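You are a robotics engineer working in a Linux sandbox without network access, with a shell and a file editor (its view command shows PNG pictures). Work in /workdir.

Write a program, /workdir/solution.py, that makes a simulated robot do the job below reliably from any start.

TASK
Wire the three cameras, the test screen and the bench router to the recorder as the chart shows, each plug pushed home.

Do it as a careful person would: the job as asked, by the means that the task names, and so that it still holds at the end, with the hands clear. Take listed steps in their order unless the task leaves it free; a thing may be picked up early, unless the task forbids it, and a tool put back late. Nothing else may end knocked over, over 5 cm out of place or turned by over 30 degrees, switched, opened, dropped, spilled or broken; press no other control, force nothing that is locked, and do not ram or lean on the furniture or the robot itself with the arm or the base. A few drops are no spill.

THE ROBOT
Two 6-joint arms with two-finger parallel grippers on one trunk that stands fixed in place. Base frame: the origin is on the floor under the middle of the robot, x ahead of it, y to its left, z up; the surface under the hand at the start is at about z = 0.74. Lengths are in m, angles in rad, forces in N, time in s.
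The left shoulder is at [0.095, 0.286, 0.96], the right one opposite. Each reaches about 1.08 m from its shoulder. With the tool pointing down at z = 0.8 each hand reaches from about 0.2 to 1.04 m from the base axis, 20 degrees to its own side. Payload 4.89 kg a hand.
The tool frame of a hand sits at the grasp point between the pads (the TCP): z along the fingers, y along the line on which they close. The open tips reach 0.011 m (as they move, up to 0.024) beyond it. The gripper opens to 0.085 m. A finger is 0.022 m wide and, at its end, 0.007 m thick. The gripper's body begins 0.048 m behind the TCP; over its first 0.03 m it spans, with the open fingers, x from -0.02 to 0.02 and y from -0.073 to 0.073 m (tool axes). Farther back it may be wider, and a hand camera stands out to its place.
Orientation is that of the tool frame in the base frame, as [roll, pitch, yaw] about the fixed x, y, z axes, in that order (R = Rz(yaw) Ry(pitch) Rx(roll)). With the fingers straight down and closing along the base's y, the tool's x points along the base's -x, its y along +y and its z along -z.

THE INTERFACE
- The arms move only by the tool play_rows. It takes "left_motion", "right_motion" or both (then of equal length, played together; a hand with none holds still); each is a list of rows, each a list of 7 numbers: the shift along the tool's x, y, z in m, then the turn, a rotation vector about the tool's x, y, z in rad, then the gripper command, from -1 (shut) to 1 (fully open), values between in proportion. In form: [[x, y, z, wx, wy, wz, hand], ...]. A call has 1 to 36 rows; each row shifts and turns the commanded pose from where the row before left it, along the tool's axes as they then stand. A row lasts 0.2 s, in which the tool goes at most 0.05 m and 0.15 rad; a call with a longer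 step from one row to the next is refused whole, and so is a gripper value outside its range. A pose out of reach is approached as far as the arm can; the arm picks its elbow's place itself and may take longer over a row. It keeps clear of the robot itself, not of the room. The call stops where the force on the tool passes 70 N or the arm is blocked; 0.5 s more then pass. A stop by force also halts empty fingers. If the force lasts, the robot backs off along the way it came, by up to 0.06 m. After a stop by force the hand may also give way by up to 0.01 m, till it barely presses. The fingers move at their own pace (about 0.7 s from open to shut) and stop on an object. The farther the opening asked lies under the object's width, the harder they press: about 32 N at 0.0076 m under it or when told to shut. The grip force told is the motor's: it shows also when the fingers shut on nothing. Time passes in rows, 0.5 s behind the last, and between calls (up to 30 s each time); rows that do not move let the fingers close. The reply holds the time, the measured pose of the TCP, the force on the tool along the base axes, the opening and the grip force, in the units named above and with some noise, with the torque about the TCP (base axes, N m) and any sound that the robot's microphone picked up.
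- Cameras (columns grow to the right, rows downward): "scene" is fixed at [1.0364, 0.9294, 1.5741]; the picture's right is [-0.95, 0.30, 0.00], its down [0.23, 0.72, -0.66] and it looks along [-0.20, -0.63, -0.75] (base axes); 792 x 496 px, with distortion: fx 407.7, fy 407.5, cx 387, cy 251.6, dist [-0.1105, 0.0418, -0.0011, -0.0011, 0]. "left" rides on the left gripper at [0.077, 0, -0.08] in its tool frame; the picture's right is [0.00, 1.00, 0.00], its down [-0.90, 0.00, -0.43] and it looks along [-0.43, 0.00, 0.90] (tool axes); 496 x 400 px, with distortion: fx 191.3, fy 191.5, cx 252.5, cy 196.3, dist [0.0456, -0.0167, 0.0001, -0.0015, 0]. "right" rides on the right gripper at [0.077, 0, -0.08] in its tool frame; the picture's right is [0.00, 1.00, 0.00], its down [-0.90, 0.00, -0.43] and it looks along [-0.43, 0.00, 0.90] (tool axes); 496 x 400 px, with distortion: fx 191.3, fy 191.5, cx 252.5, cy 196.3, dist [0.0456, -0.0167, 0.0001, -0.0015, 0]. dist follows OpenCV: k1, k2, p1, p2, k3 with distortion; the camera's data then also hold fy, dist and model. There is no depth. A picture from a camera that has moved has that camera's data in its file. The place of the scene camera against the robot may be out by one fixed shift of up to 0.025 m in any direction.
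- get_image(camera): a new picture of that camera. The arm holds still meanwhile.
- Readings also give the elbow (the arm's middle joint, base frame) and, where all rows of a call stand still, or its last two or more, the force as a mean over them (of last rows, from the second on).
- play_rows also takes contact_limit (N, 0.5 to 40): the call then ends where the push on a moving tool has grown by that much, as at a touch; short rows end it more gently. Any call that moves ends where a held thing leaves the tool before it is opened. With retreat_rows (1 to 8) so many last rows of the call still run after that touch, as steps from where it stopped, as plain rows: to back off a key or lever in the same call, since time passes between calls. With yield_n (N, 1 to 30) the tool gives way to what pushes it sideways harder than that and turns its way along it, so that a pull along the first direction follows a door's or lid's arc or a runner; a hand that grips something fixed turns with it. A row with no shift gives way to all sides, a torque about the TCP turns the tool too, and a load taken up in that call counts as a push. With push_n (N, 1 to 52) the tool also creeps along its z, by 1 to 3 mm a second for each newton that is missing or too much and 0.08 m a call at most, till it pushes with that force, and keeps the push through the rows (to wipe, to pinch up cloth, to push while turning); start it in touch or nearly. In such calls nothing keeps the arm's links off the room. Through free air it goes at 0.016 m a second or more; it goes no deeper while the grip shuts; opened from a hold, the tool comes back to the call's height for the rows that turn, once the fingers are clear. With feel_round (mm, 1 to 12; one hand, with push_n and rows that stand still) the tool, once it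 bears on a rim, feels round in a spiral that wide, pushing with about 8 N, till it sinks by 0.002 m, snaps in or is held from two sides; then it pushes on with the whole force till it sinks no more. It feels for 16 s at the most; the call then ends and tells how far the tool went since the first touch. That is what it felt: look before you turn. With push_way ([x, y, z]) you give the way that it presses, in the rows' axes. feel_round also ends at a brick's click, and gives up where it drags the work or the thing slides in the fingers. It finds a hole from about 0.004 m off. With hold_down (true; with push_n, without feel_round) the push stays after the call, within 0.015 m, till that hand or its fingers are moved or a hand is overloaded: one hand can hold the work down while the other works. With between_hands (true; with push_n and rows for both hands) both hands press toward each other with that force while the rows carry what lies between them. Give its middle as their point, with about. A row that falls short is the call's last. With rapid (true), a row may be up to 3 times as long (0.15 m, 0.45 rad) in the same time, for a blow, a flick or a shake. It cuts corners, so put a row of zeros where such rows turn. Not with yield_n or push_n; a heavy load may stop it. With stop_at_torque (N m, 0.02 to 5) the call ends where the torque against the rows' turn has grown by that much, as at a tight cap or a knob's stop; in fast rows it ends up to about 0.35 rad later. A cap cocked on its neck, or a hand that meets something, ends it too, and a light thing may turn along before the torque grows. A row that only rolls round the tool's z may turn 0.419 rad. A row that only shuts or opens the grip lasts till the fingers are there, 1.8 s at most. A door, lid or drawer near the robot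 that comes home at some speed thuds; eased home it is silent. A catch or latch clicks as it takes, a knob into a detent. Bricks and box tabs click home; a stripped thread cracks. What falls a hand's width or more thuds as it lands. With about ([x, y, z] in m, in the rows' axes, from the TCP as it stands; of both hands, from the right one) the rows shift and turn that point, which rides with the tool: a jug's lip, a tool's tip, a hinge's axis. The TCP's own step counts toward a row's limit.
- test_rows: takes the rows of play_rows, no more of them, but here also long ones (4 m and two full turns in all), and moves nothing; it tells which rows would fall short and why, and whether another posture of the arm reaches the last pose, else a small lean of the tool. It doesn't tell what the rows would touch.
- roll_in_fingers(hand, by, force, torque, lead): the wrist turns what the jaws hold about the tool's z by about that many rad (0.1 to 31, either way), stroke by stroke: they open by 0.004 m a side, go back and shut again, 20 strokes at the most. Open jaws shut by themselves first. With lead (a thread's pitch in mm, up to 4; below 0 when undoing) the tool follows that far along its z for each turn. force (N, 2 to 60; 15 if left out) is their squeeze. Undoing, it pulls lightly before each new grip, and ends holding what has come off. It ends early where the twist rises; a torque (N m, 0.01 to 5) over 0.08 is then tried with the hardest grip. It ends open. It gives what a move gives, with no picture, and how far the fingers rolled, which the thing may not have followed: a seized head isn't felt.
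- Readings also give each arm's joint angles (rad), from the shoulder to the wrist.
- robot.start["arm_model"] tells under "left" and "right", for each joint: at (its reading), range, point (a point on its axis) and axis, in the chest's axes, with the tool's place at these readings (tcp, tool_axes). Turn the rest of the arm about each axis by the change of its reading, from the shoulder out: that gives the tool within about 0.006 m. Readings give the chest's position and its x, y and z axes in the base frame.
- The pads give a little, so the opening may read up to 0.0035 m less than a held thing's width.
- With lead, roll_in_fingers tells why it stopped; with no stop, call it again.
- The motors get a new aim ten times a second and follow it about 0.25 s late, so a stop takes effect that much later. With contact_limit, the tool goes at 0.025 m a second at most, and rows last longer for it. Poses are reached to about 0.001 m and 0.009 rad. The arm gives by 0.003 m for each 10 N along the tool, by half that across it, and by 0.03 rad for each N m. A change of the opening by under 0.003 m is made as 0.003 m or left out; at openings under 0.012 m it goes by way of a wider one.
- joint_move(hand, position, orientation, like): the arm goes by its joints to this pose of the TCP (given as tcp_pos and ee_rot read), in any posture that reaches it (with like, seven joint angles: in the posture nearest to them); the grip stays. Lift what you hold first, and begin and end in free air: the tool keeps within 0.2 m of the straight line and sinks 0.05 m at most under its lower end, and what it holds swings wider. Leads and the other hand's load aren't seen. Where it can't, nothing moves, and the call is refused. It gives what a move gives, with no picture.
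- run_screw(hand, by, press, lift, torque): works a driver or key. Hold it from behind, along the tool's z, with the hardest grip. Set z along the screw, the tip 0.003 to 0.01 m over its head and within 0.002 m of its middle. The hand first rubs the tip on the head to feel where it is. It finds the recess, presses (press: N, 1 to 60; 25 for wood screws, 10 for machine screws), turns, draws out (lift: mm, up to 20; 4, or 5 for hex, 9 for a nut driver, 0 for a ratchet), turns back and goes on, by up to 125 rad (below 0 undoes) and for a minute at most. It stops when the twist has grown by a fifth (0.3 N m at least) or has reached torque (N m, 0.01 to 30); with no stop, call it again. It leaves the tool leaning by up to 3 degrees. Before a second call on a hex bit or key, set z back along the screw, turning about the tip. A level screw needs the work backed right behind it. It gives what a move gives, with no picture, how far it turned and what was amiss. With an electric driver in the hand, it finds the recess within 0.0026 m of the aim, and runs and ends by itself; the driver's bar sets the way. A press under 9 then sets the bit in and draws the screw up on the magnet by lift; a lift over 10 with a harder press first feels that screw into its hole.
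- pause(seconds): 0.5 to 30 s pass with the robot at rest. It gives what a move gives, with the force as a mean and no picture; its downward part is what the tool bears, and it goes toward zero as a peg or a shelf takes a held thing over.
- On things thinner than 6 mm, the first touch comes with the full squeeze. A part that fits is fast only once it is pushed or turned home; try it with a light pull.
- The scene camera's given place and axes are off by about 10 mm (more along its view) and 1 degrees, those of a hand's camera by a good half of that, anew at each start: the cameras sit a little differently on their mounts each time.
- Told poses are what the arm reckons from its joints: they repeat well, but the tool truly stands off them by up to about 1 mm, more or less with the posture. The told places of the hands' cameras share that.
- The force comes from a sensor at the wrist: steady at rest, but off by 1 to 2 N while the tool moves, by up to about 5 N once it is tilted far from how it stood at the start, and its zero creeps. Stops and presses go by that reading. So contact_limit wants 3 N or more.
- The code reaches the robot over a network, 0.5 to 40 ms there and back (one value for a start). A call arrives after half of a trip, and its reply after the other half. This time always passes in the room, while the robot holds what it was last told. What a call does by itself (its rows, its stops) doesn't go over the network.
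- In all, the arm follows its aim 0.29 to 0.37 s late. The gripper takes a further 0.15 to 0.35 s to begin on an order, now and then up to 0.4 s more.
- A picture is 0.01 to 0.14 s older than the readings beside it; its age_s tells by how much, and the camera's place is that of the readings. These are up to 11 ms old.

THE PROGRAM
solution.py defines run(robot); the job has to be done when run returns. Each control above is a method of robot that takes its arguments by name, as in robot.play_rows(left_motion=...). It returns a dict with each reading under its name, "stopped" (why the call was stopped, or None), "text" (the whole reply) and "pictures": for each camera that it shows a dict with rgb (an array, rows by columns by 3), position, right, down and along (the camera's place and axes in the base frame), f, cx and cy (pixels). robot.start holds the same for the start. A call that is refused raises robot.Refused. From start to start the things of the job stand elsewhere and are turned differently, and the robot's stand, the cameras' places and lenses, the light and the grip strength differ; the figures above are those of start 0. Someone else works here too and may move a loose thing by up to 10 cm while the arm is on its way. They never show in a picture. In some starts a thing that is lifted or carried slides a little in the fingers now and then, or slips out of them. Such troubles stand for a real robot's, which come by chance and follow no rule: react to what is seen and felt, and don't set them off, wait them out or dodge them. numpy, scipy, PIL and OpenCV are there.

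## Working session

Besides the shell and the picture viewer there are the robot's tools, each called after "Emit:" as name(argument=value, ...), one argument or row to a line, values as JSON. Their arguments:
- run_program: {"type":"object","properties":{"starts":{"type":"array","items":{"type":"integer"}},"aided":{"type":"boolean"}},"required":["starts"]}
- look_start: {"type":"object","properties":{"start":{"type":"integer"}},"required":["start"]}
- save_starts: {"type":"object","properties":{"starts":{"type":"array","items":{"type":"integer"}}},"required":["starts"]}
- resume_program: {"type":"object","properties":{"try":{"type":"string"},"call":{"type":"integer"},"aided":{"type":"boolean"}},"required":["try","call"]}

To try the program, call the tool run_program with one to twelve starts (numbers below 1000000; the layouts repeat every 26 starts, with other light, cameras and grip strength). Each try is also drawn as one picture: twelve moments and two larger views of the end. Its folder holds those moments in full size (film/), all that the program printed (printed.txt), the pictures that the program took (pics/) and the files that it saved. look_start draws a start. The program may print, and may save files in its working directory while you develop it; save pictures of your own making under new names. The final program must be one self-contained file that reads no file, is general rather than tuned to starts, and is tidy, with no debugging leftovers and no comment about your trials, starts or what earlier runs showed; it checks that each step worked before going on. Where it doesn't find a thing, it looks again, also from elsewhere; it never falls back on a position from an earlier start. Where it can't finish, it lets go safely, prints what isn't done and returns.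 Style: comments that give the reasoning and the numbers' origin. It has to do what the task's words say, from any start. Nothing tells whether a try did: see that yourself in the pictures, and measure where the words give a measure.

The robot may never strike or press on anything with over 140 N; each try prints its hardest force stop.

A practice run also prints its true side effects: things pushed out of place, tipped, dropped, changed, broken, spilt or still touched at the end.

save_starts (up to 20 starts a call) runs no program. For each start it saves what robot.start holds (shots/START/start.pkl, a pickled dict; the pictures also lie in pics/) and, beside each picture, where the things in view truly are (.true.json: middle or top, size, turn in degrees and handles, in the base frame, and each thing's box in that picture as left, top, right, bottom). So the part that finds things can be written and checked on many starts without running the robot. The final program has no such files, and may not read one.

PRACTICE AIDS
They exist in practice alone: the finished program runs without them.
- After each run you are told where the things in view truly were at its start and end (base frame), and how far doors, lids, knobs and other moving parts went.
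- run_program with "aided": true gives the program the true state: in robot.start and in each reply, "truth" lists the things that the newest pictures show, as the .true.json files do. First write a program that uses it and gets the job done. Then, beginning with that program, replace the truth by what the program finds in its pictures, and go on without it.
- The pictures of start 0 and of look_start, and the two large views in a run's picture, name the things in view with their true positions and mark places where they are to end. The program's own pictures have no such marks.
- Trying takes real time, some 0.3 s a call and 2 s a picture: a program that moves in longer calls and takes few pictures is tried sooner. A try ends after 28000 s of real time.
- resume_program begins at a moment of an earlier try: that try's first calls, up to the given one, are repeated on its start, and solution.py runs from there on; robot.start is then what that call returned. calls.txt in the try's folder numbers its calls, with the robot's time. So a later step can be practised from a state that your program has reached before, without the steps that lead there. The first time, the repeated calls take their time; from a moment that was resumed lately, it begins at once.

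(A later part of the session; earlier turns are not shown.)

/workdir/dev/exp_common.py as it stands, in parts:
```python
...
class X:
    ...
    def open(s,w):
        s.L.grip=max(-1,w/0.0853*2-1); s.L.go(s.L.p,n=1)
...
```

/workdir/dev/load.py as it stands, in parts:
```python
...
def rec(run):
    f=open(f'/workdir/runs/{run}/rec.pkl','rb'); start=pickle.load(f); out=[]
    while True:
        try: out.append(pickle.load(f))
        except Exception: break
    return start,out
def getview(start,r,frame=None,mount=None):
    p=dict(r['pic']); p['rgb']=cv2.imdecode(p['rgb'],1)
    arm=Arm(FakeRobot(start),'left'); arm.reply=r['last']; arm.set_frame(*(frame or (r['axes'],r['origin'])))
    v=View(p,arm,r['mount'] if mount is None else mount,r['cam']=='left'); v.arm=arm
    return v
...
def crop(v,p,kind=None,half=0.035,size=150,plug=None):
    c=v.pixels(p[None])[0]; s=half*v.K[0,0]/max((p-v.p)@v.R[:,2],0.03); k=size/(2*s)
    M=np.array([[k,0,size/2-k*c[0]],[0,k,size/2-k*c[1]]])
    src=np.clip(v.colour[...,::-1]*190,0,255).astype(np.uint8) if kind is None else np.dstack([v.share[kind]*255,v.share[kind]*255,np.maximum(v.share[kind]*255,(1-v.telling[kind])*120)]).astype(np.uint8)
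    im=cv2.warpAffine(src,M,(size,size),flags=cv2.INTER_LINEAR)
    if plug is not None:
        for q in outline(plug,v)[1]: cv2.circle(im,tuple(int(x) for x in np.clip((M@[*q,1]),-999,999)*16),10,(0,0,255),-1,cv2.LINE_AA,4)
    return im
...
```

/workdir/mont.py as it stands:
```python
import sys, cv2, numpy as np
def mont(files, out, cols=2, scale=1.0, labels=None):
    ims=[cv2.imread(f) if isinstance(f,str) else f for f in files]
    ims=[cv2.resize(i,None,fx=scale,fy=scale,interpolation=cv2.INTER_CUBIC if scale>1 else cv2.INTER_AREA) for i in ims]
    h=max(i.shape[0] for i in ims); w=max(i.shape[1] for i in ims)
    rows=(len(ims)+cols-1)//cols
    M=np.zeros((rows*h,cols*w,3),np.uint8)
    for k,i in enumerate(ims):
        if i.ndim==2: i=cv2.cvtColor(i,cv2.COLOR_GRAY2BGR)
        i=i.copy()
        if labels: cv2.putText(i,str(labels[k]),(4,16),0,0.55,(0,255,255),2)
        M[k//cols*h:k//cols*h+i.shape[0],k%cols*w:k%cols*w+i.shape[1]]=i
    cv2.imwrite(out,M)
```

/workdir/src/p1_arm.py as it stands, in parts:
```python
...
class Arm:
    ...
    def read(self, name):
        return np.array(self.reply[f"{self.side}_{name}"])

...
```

```bash
cd /workdir && cat src/p5_plan.py; cat dev/review.py dev/t_plan.py
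```

```text
# ------------------------------------------------------------------------------ planning

# A grasp's plug is the one taken or, for a hold on the cord, where that plug would lie
# if the cord ran straight from the fingers. Its use is "push", "shift" or "cord".
Grasp = namedtuple("Grasp", "pose opening plug use cost")
Move = namedtuple("Move", "lead goal grasp cost")    # bring lead.plug to where goal lies
TILTS = (5, 15, 25, 32, 38, 43)                      # degrees; more tilt gives more reach


def hand_gap(points, pose, opening):
    """Distance from each point to the hand, with the space between its fingers."""
    x, y, z = ((points - pose.p) @ pose.R).T
    depth, _, outer = finger_outline(z, opening)
    parts = [(abs(x) - depth, abs(y) - outer, z - FINGER_END),
             (abs(x + 0.030) - 0.030, abs(y) - 0.018, abs(z + 0.105) - 0.024),    # cable block
             (abs(x - 0.051) - 0.051, abs(y) - 0.030, abs(z + 0.100) - 0.022)]    # camera
    return box_gap(np.moveaxis(parts, 1, 2)).min(0)


def device_skin():
    """Points 6 mm apart on the fronts and the tops of the devices."""
    points = []
    for box in DEVICES[:-1]:
        xs, ys, zs = (np.linspace(a, b, int((b - a) / 0.006) + 2) for a, b in box.reshape(3, 2))
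        points += [*itertools.product(xs, ys[:1], zs), *itertools.product(xs, ys[:6], zs[-1:])]
        if box[4] == 0:                          # the steel foot that it is screwed down by
            points += itertools.product(xs.mean() + np.array([-0.009, 0, 0.009]), (-0.019, -0.01), [0.003])
    return np.array(points)


DEVICE_SKIN = device_skin()


def room_at(pose, opening):
    """Distance from the hand, and from the wrist's links, to the devices and the chart."""
    near = DEVICE_SKIN[abs(DEVICE_SKIN[:, 0] - pose.p[0]) < 0.17]
    wrist = device_gap(pose.p - 0.24 * pose.R[:, 2]) - 0.09
    return hand_gap(near, pose, opening).min(initial=wrist)


def lead_points(leads):
    """Points along the cords and, a cord's radius deep, in the upper edges of the plugs."""
    points = [np.zeros((0, 3))]
    for lead in leads:
        lying = lead.cord[:, 2:] < 2 * CORD_RADIUS
        points.append(np.where(lying, lead.cord * [1, 1, 0] + CORD_RADIUS * UP, lead.cord))
        for plug in lead[:2]:
            edges = np.array(list(itertools.product(np.linspace(-1, 1, 5), (-1, 1), [1]))) * (plug.half - CORD_RADIUS)
            points += [plug.p + edges @ plug.R.T, np.linspace(plug.tail, plug.tip, 8)]
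    return np.vstack(points)


def grasp_pose(point, heading, tilt, lean, opening, floor):
    """The pose that has the pads' low corners on either side of the point, and the
    lower fingertip (8 mm thick there) at the height floor."""
    pose = Pose(point, heading, tilt, lean)
    upward = turned("ZX", heading, lean)[:, 2]
    corner = floor + (opening / 2 + 0.008) * abs(np.sin(lean))
    return pose.moved(upward * (corner - point[2]) / upward[2] - pose.R @ [FINGER_HALF, 0, FINGER_END])


def lift_of(plug):
    """How high the plug's underside is over the table, beyond a millimetre of error."""
    return max(plug.p[2] - plug.half[2] - 0.001, 0.0)


def plug_grasp(plug, tilt, lean=0, play=0.010, raised=0.0):
    """The fingers on the sides of the body, slanting back over the cord: they end 5 mm
    short of its front, and the hand stays clear of the device that it goes into."""
    # Only pads that lie flat on most of the body bear the push into a socket.
    square = tilt >= 15 and not lean and not raised and abs(plug.pitch) < 0.2 and plug.sure
    cost = abs(tilt - 25) / 80 if square else abs(tilt - 10) / 80 + (lean / 22) ** 2 + 8 * raised * (tilt + 10)
    tilt, lean, opening = np.radians(tilt), np.radians(lean), plug.size.width + play
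    floor = max(lift_of(plug), raised) + 0.0015
    pose = grasp_pose(plug.along(plug.half[0] - 0.031 + 0.012 * tilt), near_facing(plug.heading), tilt, lean, opening, floor)
    return Grasp(pose, opening, plug, "push" if square else "shift", cost + 50 * (0.01 - play) + 2 * (not plug.sure))


def cord_grasp(lead, k, turn, tilt):
    """The fingers on the cord's point k, turned off its line by so many degrees."""
    way = lead.cord[k - 2] - lead.cord[k + 2]
    heading, turn, point = np.arctan2(way[1], way[0]), np.radians(turn), lead.cord[k]
    opening = 0.014 + 0.012 * abs(np.sin(turn))
    pose = grasp_pose(point - 0.006 * level(heading + turn), near_facing(heading + turn), np.radians(tilt),
                      0.0, opening, max(point[2] - 0.008, 0.0))
    raised = max(point[2] - 0.008, 0.0) + lead.plug.half[2] - point[2]
    plug = Plug(lead.plug.kind, point + (0.025 + k * CORD_STEP) * level(heading) + raised * UP, heading)
    cost = 0.9 + 9 * k * CORD_STEP + abs(np.sin(turn)) + tilt / 150 + 0.1 * (np.cos(turn) < 0)
    return Grasp(pose, opening, plug, "cord", cost)


def all_grasps(lead):
    # Leaning lifts one fingertip, which must not pass over the plug's upper edge.
    leans = [lean for lean in (0, -9, 9, -17, 17) if lead.plug.size.width * abs(lean) < 0.24]
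    if lead.plug.sure or table_margin(lead.plug.p) > 0:
        for option in itertools.product(TILTS, leans, (0.010, 0.006), (0.0, 0.004)):
            yield plug_grasp(lead.plug, *option)
    spots = [k for k in range(3, len(lead.cord) - 14, 2) if table_margin(lead.cord[k]) > 0.006]
    for option in itertools.product(spots, (0, -20, 20, -40, 40, 180, 150, 210), (5, 25, 40)):
        yield cord_grasp(lead, *option)


def clear_grasps(arm, grasps, others, failures):
    """The best of the grasps that keep clear of the devices and of the other leads'
    points. What has failed nearby counts against them."""
    found = []
    for grasp in sorted(grasps, key=lambda option: option.cost):
        if sum(other.cost < grasp.cost for other in found if other.use == grasp.use) >= 10:
            continue
        near = others[abs(others - grasp.pose.p).max(1) < 0.17]
        # A cord on the table at most gets nudged; one in the air could catch on the hand.
        margin = CORD_RADIUS + 0.004 * ramp(near[:, 2], 0.012, 0.02) + 0.001 * (grasp.use == "cord")
        foreign = (hand_gap(near, grasp.pose, grasp.opening) - margin).min(initial=1)
        if foreign < 0 or arm.spare_reach(grasp.pose) < 0.004:
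            continue
        room = room_at(grasp.pose, grasp.opening)
        if room > 0.002:
            failed = sum(np.linalg.norm(other.pose.p - grasp.pose.p) < 0.015 for other in failures if other.use == grasp.use)
            cost = grasp.cost + 0.4 * ramp(foreign, 0.005, 0) + 0.4 * ramp(room, 0.008, 0.002) + 1.5 * failed ** 2
            found.append(grasp._replace(cost=cost))
    return sorted(found, key=lambda option: option.cost)


def carried(pose, plug, goal):
    """Where the hand that took the plug at this pose has to be for it to lie at the goal."""
    turn = near_facing(goal.heading) - near_facing(plug.heading)
    there = Pose(goal.p, pose.heading + turn, pose.tilt + (plug.pitch if goal.socket else 0), pose.lean)
    return there.moved(there.R @ ((pose.p - plug.p) @ pose.R))


def draped(lead, goal):
    """How the lead will lie once its plug is at the goal, and its slack; None if the
    cord does not reach. The cord is so stiff that a loose far end is pulled or pushed
    to keep 0.31 m from the first bend, and it lies much like a Bezier curve."""
    other = lead.other
    if other.socket is None:
        knee = goal.along(-0.06) * [1, 1, 0]
        reach = 0.31 - (0.025 * ramp(other.p[1], -0.15, -0.05) if goal.socket else 0)
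        way = unit(other.tail - knee)
        shift = min(reach - np.linalg.norm(other.tail - knee), 0.1)
        way = unit(way + other.R[:, 0])
        heading = np.arctan2(way[1], way[0])
        other = Plug(other.kind, other.p + shift * level(heading), other.heading if goal.socket else heading)
    t = np.linspace(0, 1, 48)[:, None]
    handles = np.linspace(0.02, 0.22, 11)[:, None, None]
    curves = ((1 - t) ** 2 * (1 + 2 * t) * goal.tail + t ** 2 * (3 - 2 * t) * other.tail
              - 3 * handles * t * (1 - t) * ((1 - t) * goal.R[:, 0] + t * other.R[:, 0]))
    lengths = np.linalg.norm(np.diff(curves, axis=1), axis=2).sum(1)
    if lengths[1] > CORD_LENGTH - 0.01 and other.socket:
        return None, 0.0
    cord = curves[np.argmin(abs(lengths - CORD_LENGTH))]
    cord[:, 2] = CORD_RADIUS + sum(end.p[2] * ramp(np.linalg.norm(cord - end.tail, axis=1), 0.14, 0.03)
                                   for end in (goal, other) if end.socket)
    return Lead(goal, other, cord), max(CORD_LENGTH - lengths[2], 0)


def serves(arm, grasp, goal):
    """Whether this grasp can bring the plug to the goal."""
    if goal.socket and grasp.use != "push":
        return False
    if grasp.use == "cord" and table_margin(goal.p) < 0.07:      # too inexact for the edge
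        return False
    there = carried(grasp.pose, grasp.plug, goal)
    return arm.spare_reach(there) > 0.004 and (bool(goal.socket) or room_at(there, grasp.opening) > 0.004)


def side_of(kind):
    """The cameras stand to the recorder's left, the screen and the router to its right."""
    return -1 if kind == "yellow" else 1


def is_inner(lead):
    """Whether lead.plug is the end for the recorder."""
    if lead.other.socket:
        return lead.other.socket not in RECORDER
    return side_of(lead.plug.kind) * (lead.other.p[0] - lead.plug.p[0]) > 0


def loose_ends(leads):
    """Each loose plug as its lead, with that plug first."""
    return [end for lead in leads for end in (lead, lead.reversed()) if end.plug.socket is None]


def fixed_points(lead):
    """Those of the lead's points that no later move can take out of the way: all of them
    once both ends are in, else the 0.14 m that stand out from the socket."""
    points, seated = lead_points([lead]), [plug for plug in lead[:2] if plug.socket]
    if len(seated) == 1:
        return points[np.linalg.norm(points - seated[0].tip, axis=1) < 0.14]
    return points if seated else points[:0]


def burial(plug, points, margin):
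    """About how many extra moves it takes because these points lie in the way of a plug.
    The higher a point, the wider and the farther back is the hand that has to pass it."""
    points = points[abs(points - plug.p).max(1) < 0.12]
    if not len(points):
        return 0.0
    (x, y, _), z = ((points - plug.p) @ turned("Z", plug.heading)).T, points[:, 2]
    beside = box_gap(np.c_[abs(x + 0.006 + 0.4 * z) - 0.016 - 0.3 * z,
                           abs(y) - plug.half[1] - 0.6 * np.maximum(z - 0.02, 0)]).min()
    return 1.3 * ramp(beside, 0.02 + margin, 0.012) + 1.2 * ramp(beside, 0.004 + margin, -0.002)


def hooks(end, other):
    """The x of those of the other lead's seated plugs under whose raised cords this lead
    has gone past its own socket. Carried back over one, it would wind itself round it."""
    own = [SOCKETS[name][1] for name in RECORDER if SOCKETS[name][0] == end.plug.kind][-1]
    low = end.cord[(end.cord[:, 1] > -0.13) & (end.cord[:, 2] < 0.02), 0]
    return [x for x in (SOCKETS[plug.socket][1] for plug in other[:2] if plug.socket)
            if is_inner(end) and (end.plug.p[0] - x) * (x - own) > 0 and (abs(low - x) < 0.006).any()]


def touching(lead, others):
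    """How many of the other leads this one's cord crosses or touches."""
    cord = cKDTree(lead.cord)
    return sum(cord.query(other.cord)[0].min() < 0.008 for other in others)


def resting_places(lead):
    """Places to lay lead.plug down, along the row and clear of devices and table edge."""
    plug = lead.plug
    sense = side_of(plug.kind) * (-1 if is_inner(lead) else 1)
    for dx, y in itertools.product((-0.08, -0.04, 0, 0.04, 0.08, 0.13, 0.18, 0.24), (-0.085, -0.113, -0.141, -0.17)):
        spot = np.array([min(plug.p[0] + sense * dx, TABLE_RIGHT - 0.05), y, plug.half[2]])
        if np.linalg.norm(spot - plug.p) > 0.025:
            yield Plug(plug.kind, spot, np.pi * (sense < 0))


class Planner:
    """Picks the next move: a plug into a socket, or to a freer place. Costs are counted
    in moves: those that a move adds, less those that it spares later on."""

    def __init__(self, arm, leads, seats, chart):
        self.arm, self.leads, self.seats, self.chart = arm, leads, seats, chart
        self.free = set(SOCKETS) - {plug.socket for lead in leads for plug in lead[:2]}

    def waiting(self, side):
        return sum(side_of(SOCKETS[name][0]) == side for name in self.free.intersection(RECORDER))

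    def urgency(self, end):
        """A device's end can wait: plugging in the recorder's ends will drag it elsewhere."""
        return 0.3 if not is_inner(end) and self.waiting(side_of(end.plug.kind)) else 1.0

    def sockets_for(self, end):
        """The seats that the plug may go to, each with a cost for being out of turn. The
        recorder's sockets come first, from its two ends toward its middle; then the devices
        from the recorder outward. So no cord has to double back round a seated one."""
        kind, side = end.plug.kind, side_of(end.plug.kind)
        if end.other.socket:
            names = {self.chart[end.other.socket]}
        else:
            names = {name for name in RECORDER if SOCKETS[name][0] == kind and is_inner(end)}
        options = []
        for name in sorted(names & self.free):
            inner = name in RECORDER
            passed = sum((other in RECORDER) == inner and side_of(SOCKETS[other][0]) == side
                         and (SOCKETS[other][1] - SOCKETS[name][1]) * (side if inner else -side) > 0 for other in self.free)
            cost = passed * (0.3 if name == "SCREEN" else 6.0)
            if not inner:
                cost += 3.0 * self.waiting(side) + 0.5 * self.waiting(-side) + 20 * self.mix_up(end)
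            options.append((self.seats[name], cost))
        return options

    def mix_up(self, end):
        """The risk, 0 to 1, that the plug belongs to another cord of the same colour."""
        alike = sum(other.plug.kind == "yellow" for other in loose_ends(self.leads))
        return ramp(end.margin, 16, 8) if end.plug.kind == "yellow" and alike > 1 else 0.0

    def own_trouble(self, end):
        """About how many extra moves it takes because of where this loose plug lies."""
        plug = end.plug
        x, y, _ = plug.p
        # The open hand needs 60 mm beside a plug, and its back more.
        needed = 0.06 * abs(np.cos(plug.heading)) - 0.07 * np.sin(plug.heading)
        trouble = self.urgency(end) * (1.3 * ramp(-y - needed, 0.015, -0.005) + 3 * self.mix_up(end))
        trouble += 2.0 * ramp(-y, 0.035, 0.02) + 3.0 * ramp(table_margin(plug.p), 0.03, -0.03)
        trouble += 2.0 * ramp(self.arm.spare_reach(plug_grasp(plug, 38).pose), 0.02, 0.0)
        if is_inner(end):                        # its cord would lie under the other side's leads
            trouble += 25 * max(x - 0.14 if plug.kind == "yellow" else 0.085 - x, 0)
        return trouble

    def hindrance(self, ends, lead, margin):
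        """About how many extra moves the lead causes for these loose ends of other leads."""
        points, fixed = lead_points([lead]), fixed_points(lead)
        total = 0.0
        for end in ends:
            x, y, _ = end.plug.p
            total += self.urgency(end) * burial(end.plug, points, margin) + 1.5 * burial(end.plug, fixed, margin)
            # A plug at a device's foot has to be fetched by its cord, which takes room.
            total += 2.0 * ramp(y, -0.035, -0.02) * any(plug.socket and abs(plug.p[0] - x) < 0.14 for plug in lead[:2])
            total += 2.5 * len(hooks(end, lead))
        return total

    def trouble(self, lead, others, margin):
        """The extra moves that this lead needs, and causes for the others."""
        own = loose_ends([lead])
        return (sum(map(self.own_trouble, own)) + self.hindrance(loose_ends(others), lead, margin)
                + sum(self.hindrance(own, other, margin) for other in others))

    def best_move(self, failures, shifted):
        """The best move, or None. failures are the grasps that have failed, shifted the
        places where plugs have been laid since one last went in."""
        best = Move(None, None, None, np.inf)
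        for lead in self.leads:
            others = [other for other in self.leads if other is not lead]
            for end in loose_ends([lead]):
                best = self.improve(best, end, others, failures, shifted)
        return best if best.lead else None

    def improve(self, best, end, others, failures, shifted):
        """The best move of this loose plug, if that is better than the best so far."""
        arm, plug, points = self.arm, end.plug, lead_points(others)
        grasps = clear_grasps(arm, all_grasps(end), points, failures)
        sockets = self.sockets_for(end)
        again = sum(place.kind == plug.kind and np.linalg.norm(place.p - plug.p) < 0.06 for place in shifted)
        places = [(goal, 2.0 + again + np.linalg.norm(goal.p - plug.p)) for goal in resting_places(end)]

        def unready(options):
            return self.urgency(end) * all(grasp.use != "push" or grasp.cost > 2 for grasp in options)

        before, tangled = self.trouble(end, others, 0.004) + unready(grasps), touching(end, others)
        for goal, cost in sockets + places:
            after, slack = draped(end, goal)
            if not after or table_margin(after.other.p) < min(table_margin(end.other.p), 0.015) - 0.002:
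                continue
            change = self.trouble(after, others, 0.006 + 0.1 * slack) - before
            # Much slack throws the cord about, unless both its ends are fast.
            cost += 0 if goal.socket and end.other.socket else 4 * ramp(slack, 0.05, 0.25)
            # A cord that is pushed along sweeps aside the ones that it touches.
            cost += 15 * tangled * max((after.other.p - end.other.p) @ end.other.R[:, 0], 0)
            cost += 8 * sum((goal.p[0] - x) * (plug.p[0] - x) < 0 for other in others for x in hooks(end, other))
            grasp = cost + change < best.cost and next((g for g in grasps if serves(arm, g, goal)), None)
            if not grasp:
                continue
            if not goal.socket:
                change += unready(clear_grasps(arm, [plug_grasp(goal, tilt) for tilt in TILTS], points, []))
                cost += 6.0 * ramp(change, -0.7, -0.3)       # a shift that frees nothing comes last
            best = min(best, Move(end, goal, grasp, cost + change + grasp.cost), key=lambda move: move.cost)
        return best


exec(open('/workdir/dev/load.py').read())
run=sys.argv[1]; pick=[int(a) for a in sys.argv[2:]]
start,R=rec(run); ims=[]; cur=[]; n=-1
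res=0.00075 if 0<len(pick)<=4 else 0.0015
for i,r in enumerate(R):
    if r.get('tag')=='survey': cur.append(r)
    elif r.get('note')=='survey':
        n+=1
        if not pick or n in pick:
            im,to=ortho([getview(start,c) for c in cur],res); drawleads(im,to,fancy(r['leads']))
            if i+1<len(R) and R[i+1].get('note')=='move':
                m=fancy(R[i+1]['move']); cv2.arrowedLine(im,tuple(map(int,to(m.lead.plug.p))),tuple(map(int,to(m.goal.p))),(0,0,0),1,cv2.LINE_AA,4)
            cv2.putText(im,f"{n} c{r['call']}",(5,15),0,0.5,(0,0,200),1); ims.append(im)
        cur=[]
mont(ims,'/workdir/v/a.png',1 if res<0.001 else 2)
import os; os.environ['OMP_NUM_THREADS']='1'; os.environ['OPENBLAS_NUM_THREADS']='1'
exec(open('dev/load.py').read())
from multiprocessing import Pool
pairs = [("LOBBY", "CAM 2"), ("STAIRS", "CAM 3"), ("GATE", "CAM 1"), ("TEST SCREEN", "SCREEN"), ("ROUTER", "NET")]
chart = dict(pairs + [pair[::-1] for pair in pairs])
def one(arg):
    run,_,n0=arg.partition(':'); start,R=rec(run)
    S=[r for r in R if r.get('note')=='survey'][int(n0 or 0)]; seats=fancy(S['seats']); leads=fancy(S['leads'])
    arm=getview(start,[r for r in R if r.get('tag')=='survey'][0]).arm
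    out=[]; t=time.time(); shifted=[]
    for n in range(25):
        if not loose_ends(leads): break
        move=Planner(arm,leads,seats,chart).best_move([],shifted)
        if not move: out.append('STUCK'); break
        g=move.grasp; rest=[l for l in leads if all(p is not move.lead.plug for p in l[:2])]
        out.append(f'{show(move.lead.plug).rsplit(",",1)[0]}>{show(move.goal).split(",6")[0]} {move.cost:.1f}'+(f' {g.use} {g.cost:.1f}' if g.use!='push' else ''))
        leads=rest+[draped(move.lead,move.goal)[0]]; shifted=[] if move.goal.socket else shifted+[move.goal]
    return f'{arg} {n} moves {round(time.time()-t)}s '+' | '.join(out)
if __name__=='__main__':
    with Pool(2) as p:
        for o in p.imap(one,sys.argv[1:]): print(o,flush=True)
```

```bash
cd /workdir && python dev/review.py runs/013_start8 0 3 4 5 && awk '/^MOVE 3 /,/^MOVE 6 /' runs/013_start8/log.txt | grep -v leads | cut -c1-170
```

```text
Traceback (most recent call last):
  File "/workdir/dev/review.py", line 3, in <module>
    start,R=rec(run); ims=[]; cur=[]; n=-1
            ~~~^^^^^
  File "<string>", line 9, in rec
FileNotFoundError: [Errno 2] No such file or directory: '/workdir/runs/runs/013_start8/rec.pkl'
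```

View /workdir/v/a.png

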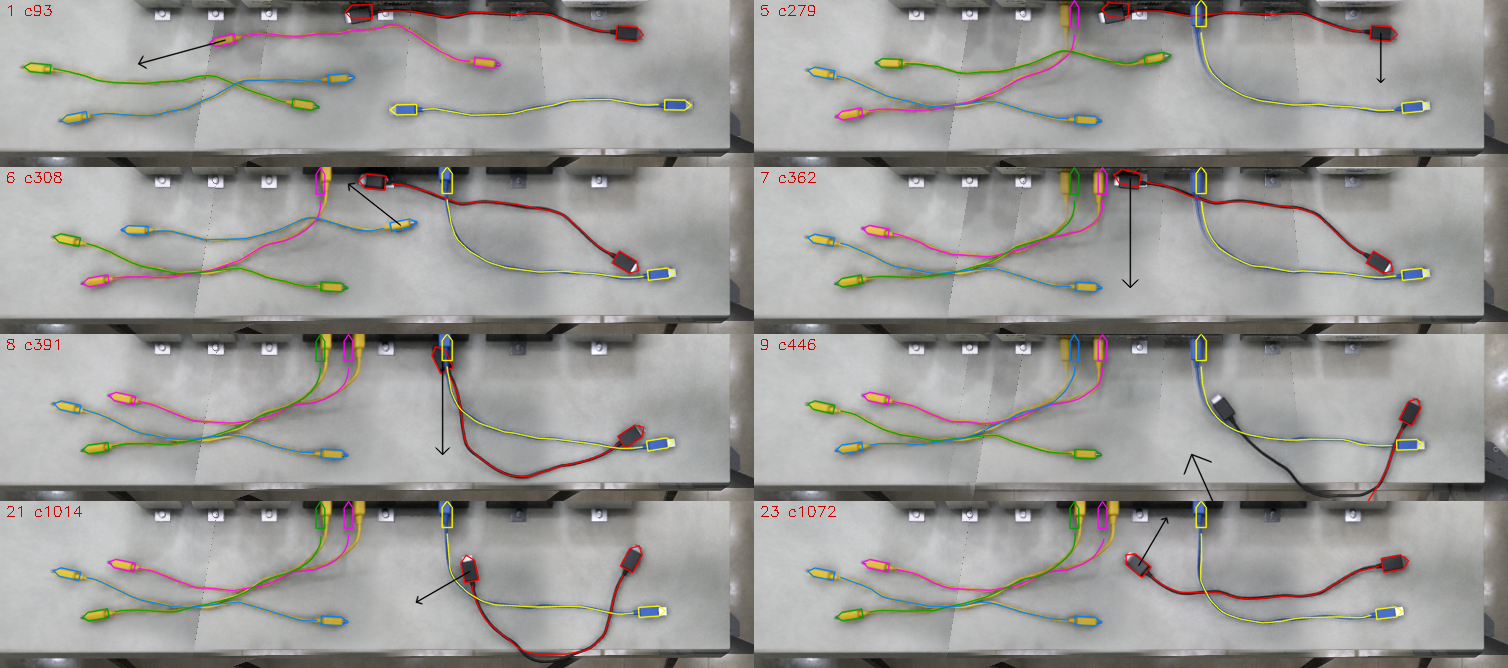

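```bash
cd /workdir && python dev/review.py 013_start8 0 1 3 4 5 6 && awk '/^MOVE 3 /,/^MOVE 6 /' runs/013_start8/log.txt | grep -v leads | cut -c1-150 | grep -E "MOVE|close|7.0"
```

```text
MOVE 3 blu(301,-60,6 h10 p0) -> blu(541,-170,6 h0 p0) 0.6 push [10. 25.  0.] 0.0
      145 295 {'contact_limit': 7.0} p [263.7 -65.8  82.3] F [ 0.6 -1.4  1.9] w 25.3 0.0 
  close 0.92 blu(300,-60,6 h8 p0) error [ 0.1  1.3  0.  -0.5  0.   0.   1. ]
      150 314 {'contact_limit': 7.0} p [ 528.4 -170.    87.7] F [ 1.1 -1.3  1.8] w 14.7 36.3 
      152 318  p [ 528.3 -169.8   29.3] F [ 0.8 -1.1  1.5] w 22.7 0.0 
      153 321 {'contact_limit': 7.0} p [ 507.3 -170.2   74.5] F [ 2.4 -1.1  2.1] w 22.7 0.0 
      154 325 {'contact_limit': 7.0} p [ 507.6 -169.8  155.2] F [ 1.5 -1.1  1.8] w 22.7 0.1 
MOVE 4 yel(-118,-107,7 h181 p1) -> yel(-298,-85,6 h180 p0) -8.6 push [181.  25.   0.] 0.0
      181 387  p [-115.7  -85.9  109.9] F [ 0.1 -0.5  0.4] w 22.7 0.0 
      183 391  p [ -82.4 -106.3  155. ] F [-1.6  1.3 -0.9] w 22.7 0.1 
      184 395 {'contact_limit': 7.0} p [ -81.3 -107.1   82.5] F [-1.   1.3 -0.3] w 22.7 0.0 
  close 0.96 yel(-117,-107,6 h182 p-0) error [ 0.8  1.4  0.1 -0.4 -0.   0.  -1.9]
      186 397 {'contact_limit': 4.0} p [ -98.3 -105.8   45.5] F [-1.5  1.5 -0.6] w 22.7 0.1 
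      187 399 {'contact_limit': 4.0} p [-105.9 -106.4   28.3] F [-1.4  0.4 -1.4] w 22.7 0.2 
      189 411 {'contact_limit': 7.0} p [-286.1  -84.4   89. ] F [-0.7  1.  -1.1] w 13.1 36.1 
      192 418 {'contact_limit': 7.0} p [-266.5  -84.6   74.8] F [-1.8  0.8 -1.5] w 20.8 0.1 
      193 422 {'contact_limit': 7.0} p [-266.3  -85.   154.7] F [-1.4  0.8 -1.2] w 20.8 0.1 
MOVE 5 blu(360,-144,6 h-2 p-0) -> blu(565,-170,6 h0 p0) -11.17 push [-2. 25.  0.] 0.0
      213 463 {'contact_limit': 7.0} p [ 323.1 -143.2   82.5] F [ 1.  -0.3  1.7] w 24.8 0.1 
  close 0.9 blu(360,-145,6 h-1 p-0) error [ 0.2  1.3  0.2  0.7 -0.3  0.   4. ]
      218 480 {'contact_limit': 7.0} p [ 553.  -170.3   86.9] F [ 1.  -1.4  1.8] w 15.2 35.4 
      220 484  p [ 553.2 -169.6   29.1] F [ 1.6 -0.9  2. ] w 22.7 0.1 
      221 487 {'contact_limit': 7.0} p [ 531.2 -169.7   74.4] F [ 1.8 -1.1  1.6] w 22.7 0.0 
      222 491 {'contact_limit': 7.0} p [ 532.6 -170.   154.7] F [ 1.3 -1.3  1.8] w 22.7 0.1 
MOVE 6 yel(-92,-98,6 h176 p0) -> yel(-332,-85,6 h180 p0) -8.98 push [176.  25.   0.] 0.0
```

View /workdir/v/a.png

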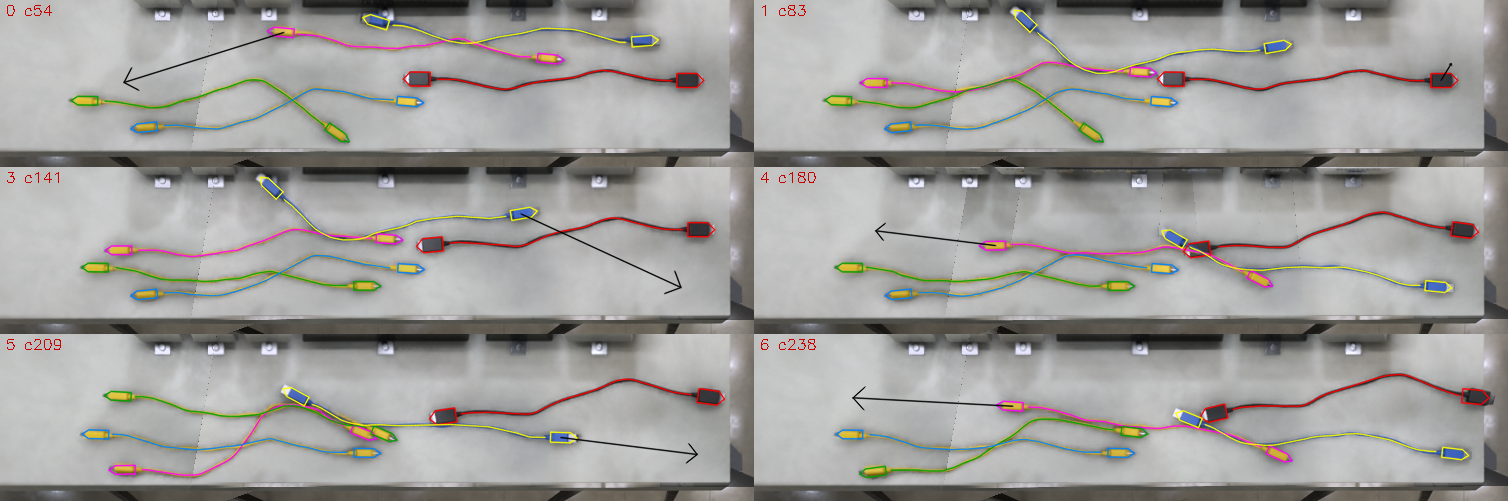

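```bash
cd /workdir && cat dev/load.py | head -60; cat src/p2_view.py | sed -n 1,60p
```

```text
import glob, pickle, json, sys, time
sys.path.insert(0,'/workdir')
from mont import mont
for f in sorted(glob.glob('/workdir/src/p*.py')): exec(compile(open(f).read(),f,'exec'))
np.set_printoptions(precision=4,suppress=True,linewidth=200)
class FakeRobot:
    def __init__(s,start): s.start=start
def rec(run):
    f=open(f'/workdir/runs/{run}/rec.pkl','rb'); start=pickle.load(f); out=[]
    while True:
        try: out.append(pickle.load(f))
        except Exception: break
    return start,out
def getview(start,r,frame=None,mount=None):
    p=dict(r['pic']); p['rgb']=cv2.imdecode(p['rgb'],1)
    arm=Arm(FakeRobot(start),'left'); arm.reply=r['last']; arm.set_frame(*(frame or (r['axes'],r['origin'])))
    v=View(p,arm,r['mount'] if mount is None else mount,r['cam']=='left'); v.arm=arm
    return v
def bgr(v): return np.ascontiguousarray(v.rgb[...,::-1].astype(np.uint8))
def calframe(run):
    mount,Wd=pickle.load(open(f'/workdir/runs/{run}/cal.pkl','rb'))
    xs=np.array([x for _,x in SOCKETS.values()]); c=np.polyfit(xs,Wd,1); ax=turned('Z',np.arctan2(c[0,1],c[0,0]))
    return (ax,Wd.mean(0)-ax@[xs.mean(),0,SOCKET_HEIGHT]),mount
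exec(open('/workdir/dev/show.py').read())
def log(*a): print(*a)
def ortho(views,res=0.00075,z=0.004):
    g=plane_grid(z*UP,level(0),INWARD,np.arange(-0.48,0.65,res),np.arange(0.01,-0.24,-res))
    acc=np.zeros(g.shape[:2]+(3,));W=np.zeros(g.shape[:2])+1e-30
    for v in views:
        px=v.pixels(g).astype(np.float32); d=unit(v.p-g)
        w=cv2.remap(v.clear,px,None,cv2.INTER_NEAREST)*d[...,2]**40
        acc+=cv2.remap(v.colour,px,None,cv2.INTER_LINEAR)*w[...,None]; W+=w
    im=np.ascontiguousarray(np.clip(acc/W[...,None]*190,0,255).astype(np.uint8)[...,::-1])
    to=lambda P:np.round((np.asarray(P)[...,:2]-[-0.48,0.01])*[1,-1]/res*16).astype(np.int32)
    return im,to
def drawplug(im,to,p,col=(0,0,255)):
    k=KINDS[p.kind];w=k.width/2
    P=p.p+np.array([(-.015,-w,0),(.015,-w,0),(.025,0,0),(.015,w,0),(-.015,w,0)])@p.R.T
    cv2.polylines(im,[to(P)],True,col,1,cv2.LINE_AA,4)
def crop(v,p,kind=None,half=0.035,size=150,plug=None):
    c=v.pixels(p[None])[0]; s=half*v.K[0,0]/max((p-v.p)@v.R[:,2],0.03); k=size/(2*s)
    M=np.array([[k,0,size/2-k*c[0]],[0,k,size/2-k*c[1]]])
    src=np.clip(v.colour[...,::-1]*190,0,255).astype(np.uint8) if kind is None else np.dstack([v.share[kind]*255,v.share[kind]*255,np.maximum(v.share[kind]*255,(1-v.telling[kind])*120)]).astype(np.uint8)
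    im=cv2.warpAffine(src,M,(size,size),flags=cv2.INTER_LINEAR)
    if plug is not None:
        for q in outline(plug,v)[1]: cv2.circle(im,tuple(int(x) for x in np.clip((M@[*q,1]),-999,999)*16),10,(0,0,255),-1,cv2.LINE_AA,4)
    return im
COLS=[(255,0,255),(0,160,0),(255,128,0),(0,0,255),(0,255,255)]
def drawleads(im,to,leads):
    for i,l in enumerate(leads):
        cv2.polylines(im,[to(l.cord)],False,COLS[i%5],1,cv2.LINE_AA,4)
        for p in l[:2]: drawplug(im,to,p,COLS[i%5])
def fancy(x):
    if isinstance(x,dict) and '__' in x: return globals()[x['__']](*[fancy(y) for y in x['v']])
    if isinstance(x,list): return [fancy(y) for y in x]
    if isinstance(x,dict): return {k:fancy(y) for k,y in x.items()}
    return x
# ----------------------------------------------------------------------------- pictures

class View:
    """A picture with its camera, placed in the bench frame."""

    def __init__(self, picture, arm, mount=np.zeros(6), on_hand=True):
        self.rgb = picture["rgb"].astype(np.float32)
        self.K = np.array([[picture["f"], 0, picture["cx"]],
                           [0, picture.get("fy", picture["f"]), picture["cy"]], [0, 0, 1.0]])
        self.lens = np.array(picture.get("dist", np.zeros(5)), float)
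        axes = np.array([picture["right"], picture["down"], picture["along"]]).T
        self.told = Rotation.from_matrix(axes).as_matrix(), np.array(picture["position"])
        self.place(arm.axes, arm.origin, mount)
        self.clear = np.ones(self.rgb.shape[:2], np.float32)
        if on_hand:
            self.mask_fingers(arm.measured(), arm.width)
        self.balance(np.median(self.rgb[self.rgb.sum(2) > np.percentile(self.rgb.sum(2), 70)], 0))

    def place(self, axes, origin, mount):
        """mount: the camera's true shift and turn from its told pose, in its own axes."""
        R, p = self.told
        self.p = (p + R @ mount[:3] - origin) @ axes
        self.R = axes.T @ R @ Rotation.from_rotvec(mount[3:]).as_matrix()

    def balance(self, white):
        """Colours relative to the table's, which takes out the light and the colour cast.
        Each tint is linear in the colour, so an edge lies at half its step."""
        self.colour = self.rgb / np.maximum(white, 1).astype(np.float32)
        r, g, b = np.moveaxis(self.colour, 2, 0)
        self.grey = (r + g + b) / 3
        self.tint = {"yellow": (r + g) / 2 - b, "blue": b - r, "black": 1 - np.maximum(g, (r + b) / 2)}

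    def mask_fingers(self, pose, opening):
        rows, cols = self.clear.shape
        u, v = np.meshgrid(np.arange(0, cols, 2) + 0.5, np.arange(0, rows, 2) + 0.5)
        eye = (self.p - pose.p) @ pose.R
        rays = self.rays(np.stack([u, v], -1)) @ pose.R
        hidden = np.zeros(u.shape, bool)
        for x in (-FINGER_HALF, 0.0, FINGER_HALF, 0.02):
            _, y, z = np.moveaxis(eye + rays * ((x - eye[0]) / np.minimum(rays[..., :1], -1e-3)), -1, 0)
            depth, inner, outer = finger_outline(z, opening)
            hidden |= ((z < FINGER_END + 0.002) & (abs(x) <= depth)
                       & (abs(y) > inner - 0.001) & (abs(y) < outer + 0.004))
        self.clear = cv2.resize(1 - hidden.astype(np.float32), (cols, rows), interpolation=cv2.INTER_NEAREST)

    def pixels(self, points):
        q = (np.asarray(points) - self.p) @ self.R
        depth = np.maximum(q[..., 2], 1e-3)
        x, y = q[..., 0] / depth, q[..., 1] / depth
        rr = np.minimum(x * x + y * y, 3.2)    # the lens model holds to the corners only
        k1, k2, p1, p2, k3 = self.lens
        gain = 1 + rr * (k1 + rr * (k2 + rr * k3)) + 2 * np.clip(p1 * y + p2 * x, -0.1, 0.1)
        return np.stack([self.K[0, 0] * (x * gain + p2 * rr) + self.K[0, 2],
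                         self.K[1, 1] * (y * gain + p1 * rr) + self.K[1, 2]], -1)

    def rays(self, pixels):
        pixels = np.asarray(pixels, float)
        q = cv2.undistortPoints(pixels.reshape(-1, 1, 2), self.K, self.lens).reshape(pixels.shape)
        return unit(np.concatenate([q, np.ones_like(q[..., :1])], -1) @ self.R.T)
```

```bash
cd /workdir && cat > dev/zoom.py <<'EOF'
exec(open('/workdir/dev/load.py').read())
# usage: zoom.py RUN idx,x,y[,half] ...  : three nearest survey views of that point
run=sys.argv[1]; start,R=rec(run); S=[]; cur=[]
for r in R:
    if r.get('tag')=='survey': cur.append(r)
    elif r.get('note')=='survey': S.append(cur); cur=[]
ims=[]
for a in sys.argv[2:]:
    i,x,y,*h=map(int,a.split(',')); p=np.array([x,y,5])/1000
    V=sorted([getview(start,c) for c in S[i]],key=lambda v:np.linalg.norm(v.p-p))[:3]
    ims+=[crop(v,p,half=(h or [80])[0]/1000,size=480)[120:360] for v in V]
mont(ims,'/workdir/v/a.png',3)
EOF
python dev/zoom.py 013_start8 0,200,-50 1,50,-85 4,210,-115 5,15,-110 6,210,-130
```

```text
(no output)
```

View /workdir/v/a.png

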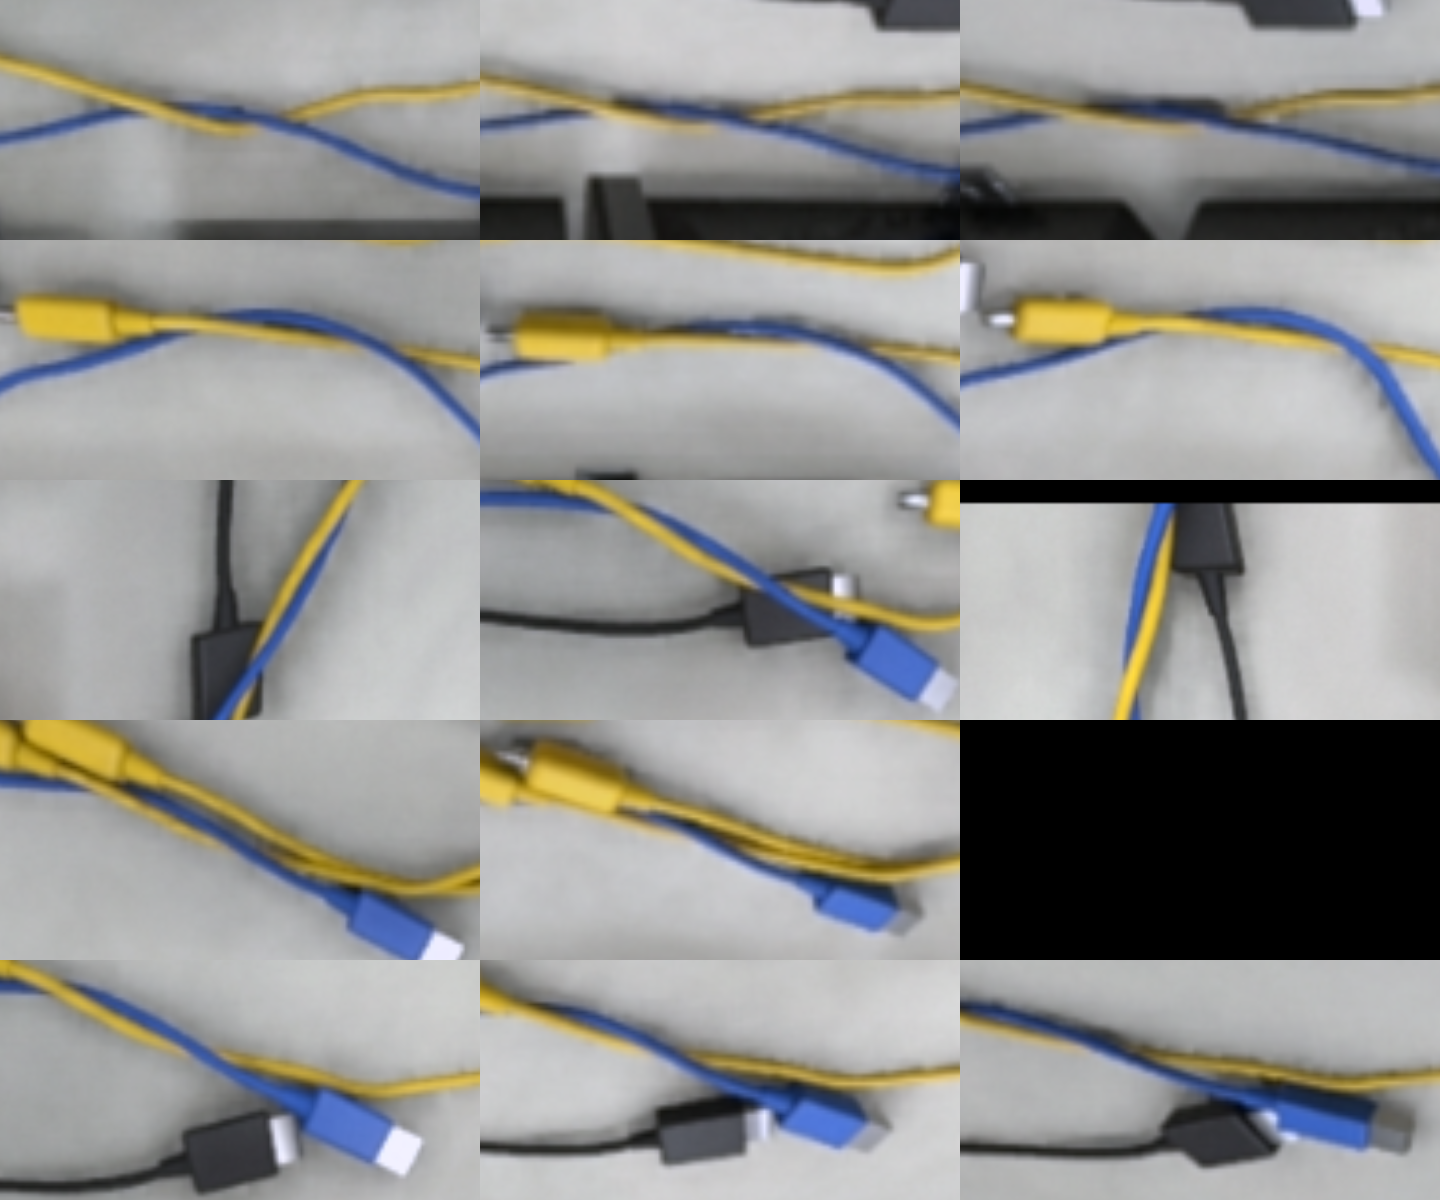

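```bash
cd /workdir; for a in "12 1" "17 1"; do set -- $a; awk "/^MOVE $2 /,/seen/" runs/013_start$1/log.txt | grep -v leads | cut -c1-200; done;  awk "/^MOVE 11 /,/zzz/" runs/013_start15/log.txt | grep -v leads | cut -c1-200 | tail -42
```

```text
MOVE 1 yel(124,-109,7 h-2 p1) -> yel(84,-141,6 h0 p0) -1.54 shift [-2.  5. 17.] 1.72
      84 150  p [120.1 -91.8 110. ] F [ 0.3 -0.1  0.8] w 20.7 0.0 
      86 155  p [ 112.4 -133.7  154.7] F [-0.3  0.   0. ] w 17.7 0.0 
      87 158 {'contact_limit': 7.0} p [ 111.9 -134.3   91.5] F [ 0.3 -0.3  0.8] w 17.7 0.1 
  there [1.0, 1.0]
  close 0.9 yel(125,-108,6 h-3 p0) error [-1.3  0.9 -0.2  0.3  0.   2.   4.6]
      89 161 {'contact_limit': 4.0} p [ 116.5 -121.7   53.3] F [-0.1  0.   0.3] w 17.7 0.1 
      90 163 {'contact_limit': 4.0} p [ 117.8 -116.    35.1] F [ 0.8 -0.3  0.9] w 17.7 0.1 
      91 164  p [ 117.9 -116.7   35.4] F [-0.7 -0.8  3. ] w 0.0 28.9 
  FAILED
      92 165  p [ 118.  -116.8   34.7] F [-0.4  0.1  1. ] w 12.8 0.0 
      93 168 {'contact_limit': 7.0} p [ 113.4 -131.    82.4] F [-0.6  0.1  0.2] w 12.8 0.0 
      94 172 {'contact_limit': 7.0} p [ 112.6 -131.2  155. ] F [ 0.4 -0.1 -0.1] w 12.8 0.0 
  seen 10+25 8 6+25 7 14 
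MOVE 1 bla(120,-105,6 h178 p0) -> bla(200,-141,6 h180 p0) -0.5 shift [178.   5.  -9.] 1.06
      84 147  p [123.4 -85.4 110.8] F [-0.1 -0.2  0.1] w 22.0 0.1 
      86 151  p [ 129.8 -119.   155.3] F [-0.2  0.1  0.5] w 31.2 0.0 
      87 154 {'contact_limit': 7.0} p [ 130.6 -119.5   92.4] F [ 0.1 -0.2  0.9] w 31.2 0.1 
  there [0.91, 0.9]
  close 0.99 bla(120,-105,7 h178 p0) error [-1.7  1.1  1.1 -0.4  0.4  0.  -1.1]
      89 157 {'contact_limit': 4.0} p [ 128.  -112.8   53.5] F [-0.1 -0.2  0.9] w 31.2 0.2 
      90 158 {'contact_limit': 4.0} p [ 125.3 -109.4   34.2] F [-0.1 -0.1  1. ] w 31.2 0.1 
      91 160  p [ 125.5 -109.6   36.2] F [ 0.1 -0.   2.2] w 0.0 29.4 ['stopped in row 1 (left hand): the held thing left the tool; the commanded pose is now the measured one']
  FAILED
      92 161  p [ 125.5 -109.6   36.1] F [-0.1  0.   0.8] w 12.8 0.1 
      93 164 {'contact_limit': 7.0} p [ 129.8 -118.    84.6] F [-0.  -0.1  0.3] w 12.8 0.0 
      94 167 {'contact_limit': 7.0} p [ 129.6 -117.9  154.9] F [-0.  -0.4  0.3] w 12.8 0.0 
  seen 10+20 8 7+20 11 12 
  close 0.96 yel(-289,-81,7 h166 p1) error [0.4 1.1 0.5 0.6 0.5 0.  0.2]
      517 875 {'contact_limit': 4.0} p [-270.2  -86.5   46.2] F [ 0.1  0.9 -2.3] w 24.1 0.1 
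      518 877 {'contact_limit': 4.0} p [-279.   -83.    28.1] F [ 0.3  1.  -2. ] w 24.1 0.1 
      519 878  p [-279.   -83.    28.1] F [ 0.3  1.3 -2. ] w 13.3 30.9 
      520 884 {'contact_limit': 7.0} p [-237.2  -66.7   88.3] F [ 0.3 -0.7 -0.7] w 13.3 30.6 
      521 886 {'contact_limit': 7.0} p [-237.5  -44.8   59.9] F [ 0.  -1.  -0.7] w 13.3 31.2 
      522 888  p [-238.4  -46.5   60.1] F [ 0.4 -1.  -0.5] w 13.3 31.1 
  front [-238.2  -34.4   38.6   90.    -2. ]
      524 888  p [-237.7  -44.    60. ] F [ 0.6 -0.7 -0.6] w 12.8 30.4 
      525 889  p [-238.1  -42.2   59.9] F [ 0.4 -0.9 -0.6] w 12.8 31.0 
      526 890  p [-238.3  -40.3   60. ] F [ 0.7 -1.  -0.5] w 12.8 31.4 
      527 891  p [-238.   -38.4   61. ] F [ 0.6 -0.6 -0.6] w 12.8 30.4 
      528 892  p [-237.9  -37.1   60. ] F [ 1.4 -3.1 -0.7] w 12.8 30.9 
      529 892  p [-237.8  -35.9   60.1] F [ 3.3 -7.  -0.3] w 12.8 30.9 
      530 893  p [-237.8  -35.4   60.1] F [ 2.2 -8.4 -1. ] w 12.8 30.7 
      531 894  p [-237.6  -34.5   60.4] F [  1.8 -12.   -0.4] w 12.8 31.2 
      532 895  p [-237.7  -33.9   60.6] F [  3.  -14.8   0.3] w 12.8 30.4 
      533 896  p [-237.8  -33.3   60.5] F [  2.4 -17.5   0.2] w 12.8 30.5 
      534 897  p [-237.9  -33.2   60.5] F [ 1.1 -1.  -0.7] w 12.8 31.0 
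      535 912 {'push_n': 14, 'feel_round': 4} p [-239.4  -31.6   62.2] F [ 0.8 -1.2  0.5] w 12.8 30.4 ['the left tool went since the first touch: [0.0021, -0.0001, 0.0015]', 'stopped in row 5 (left ha
      536 913  p [-239.6  -31.5   62.4] F [ 3.7 -6.5  0.4] w 12.8 30.8 
      537 914  p [-239.6  -31.4   62.6] F [  4.1 -11.7   0.5] w 12.8 30.7 
      538 915  p [-239.5  -31.3   62.7] F [  3.5 -16.5   0.4] w 12.8 30.8 
      539 916  p [-239.5  -31.3   62.5] F [  2.3 -19.3   0.7] w 12.8 31.1 
      540 916  p [-239.4  -28.6   62.5] F [  2.3 -19.7  -0.1] w 12.8 31.3 
      541 917  p [-239.4  -27.1   62.7] F [  2.9 -20.3   0.1] w 12.8 31.0 ['heard: snap']
      542 918  p [-239.2  -27.1   62.7] F [  3.3 -25.7   0.7] w 12.8 30.8 
      543 919  p [-239.2  -27.1   62.7] F [ 1.9 -4.6  0.3] w 12.8 30.6 
      544 920  p [-239.2  -27.1   62.8] F [-0.3 -0.8  0.1] w 20.9 0.0 
      545 923 {'contact_limit': 7.0} p [-241.1  -47.1  107.4] F [ 0.2 -0.4 -0.3] w 20.9 0.0 
      546 926 {'contact_limit': 7.0} p [-241.  -47.  156.] F [-0.1 -0.8 -0.4] w 20.9 0.1 
  seen 9 10 8 11 8 
  inspect CAM 3 0.89 [-0.1  0.5  0.6]
  inspect TEST SCREEN 0.94 [ 0.4  0.  -0.3]
  inspect LOBBY 0.98 [-1.1  0.2  0.3]
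  inspect ROUTER 0.84 [ 0.6  1.  -0.7]
  inspect GATE 0.96 [0.1 0.3 0.6]
  inspect NET 0.8 [-0.4  1.2 -0.2]
  inspect STAIRS 0.89 [-0.5  0.9 -0.4]
  inspect SCREEN 0.86 [-0.   0.2 -0. ]
  inspect CAM 1 0.93 [0.3 0.8 0.5]
  inspect CAM 2 0.92 [-0.2  0.9  0.5]
```

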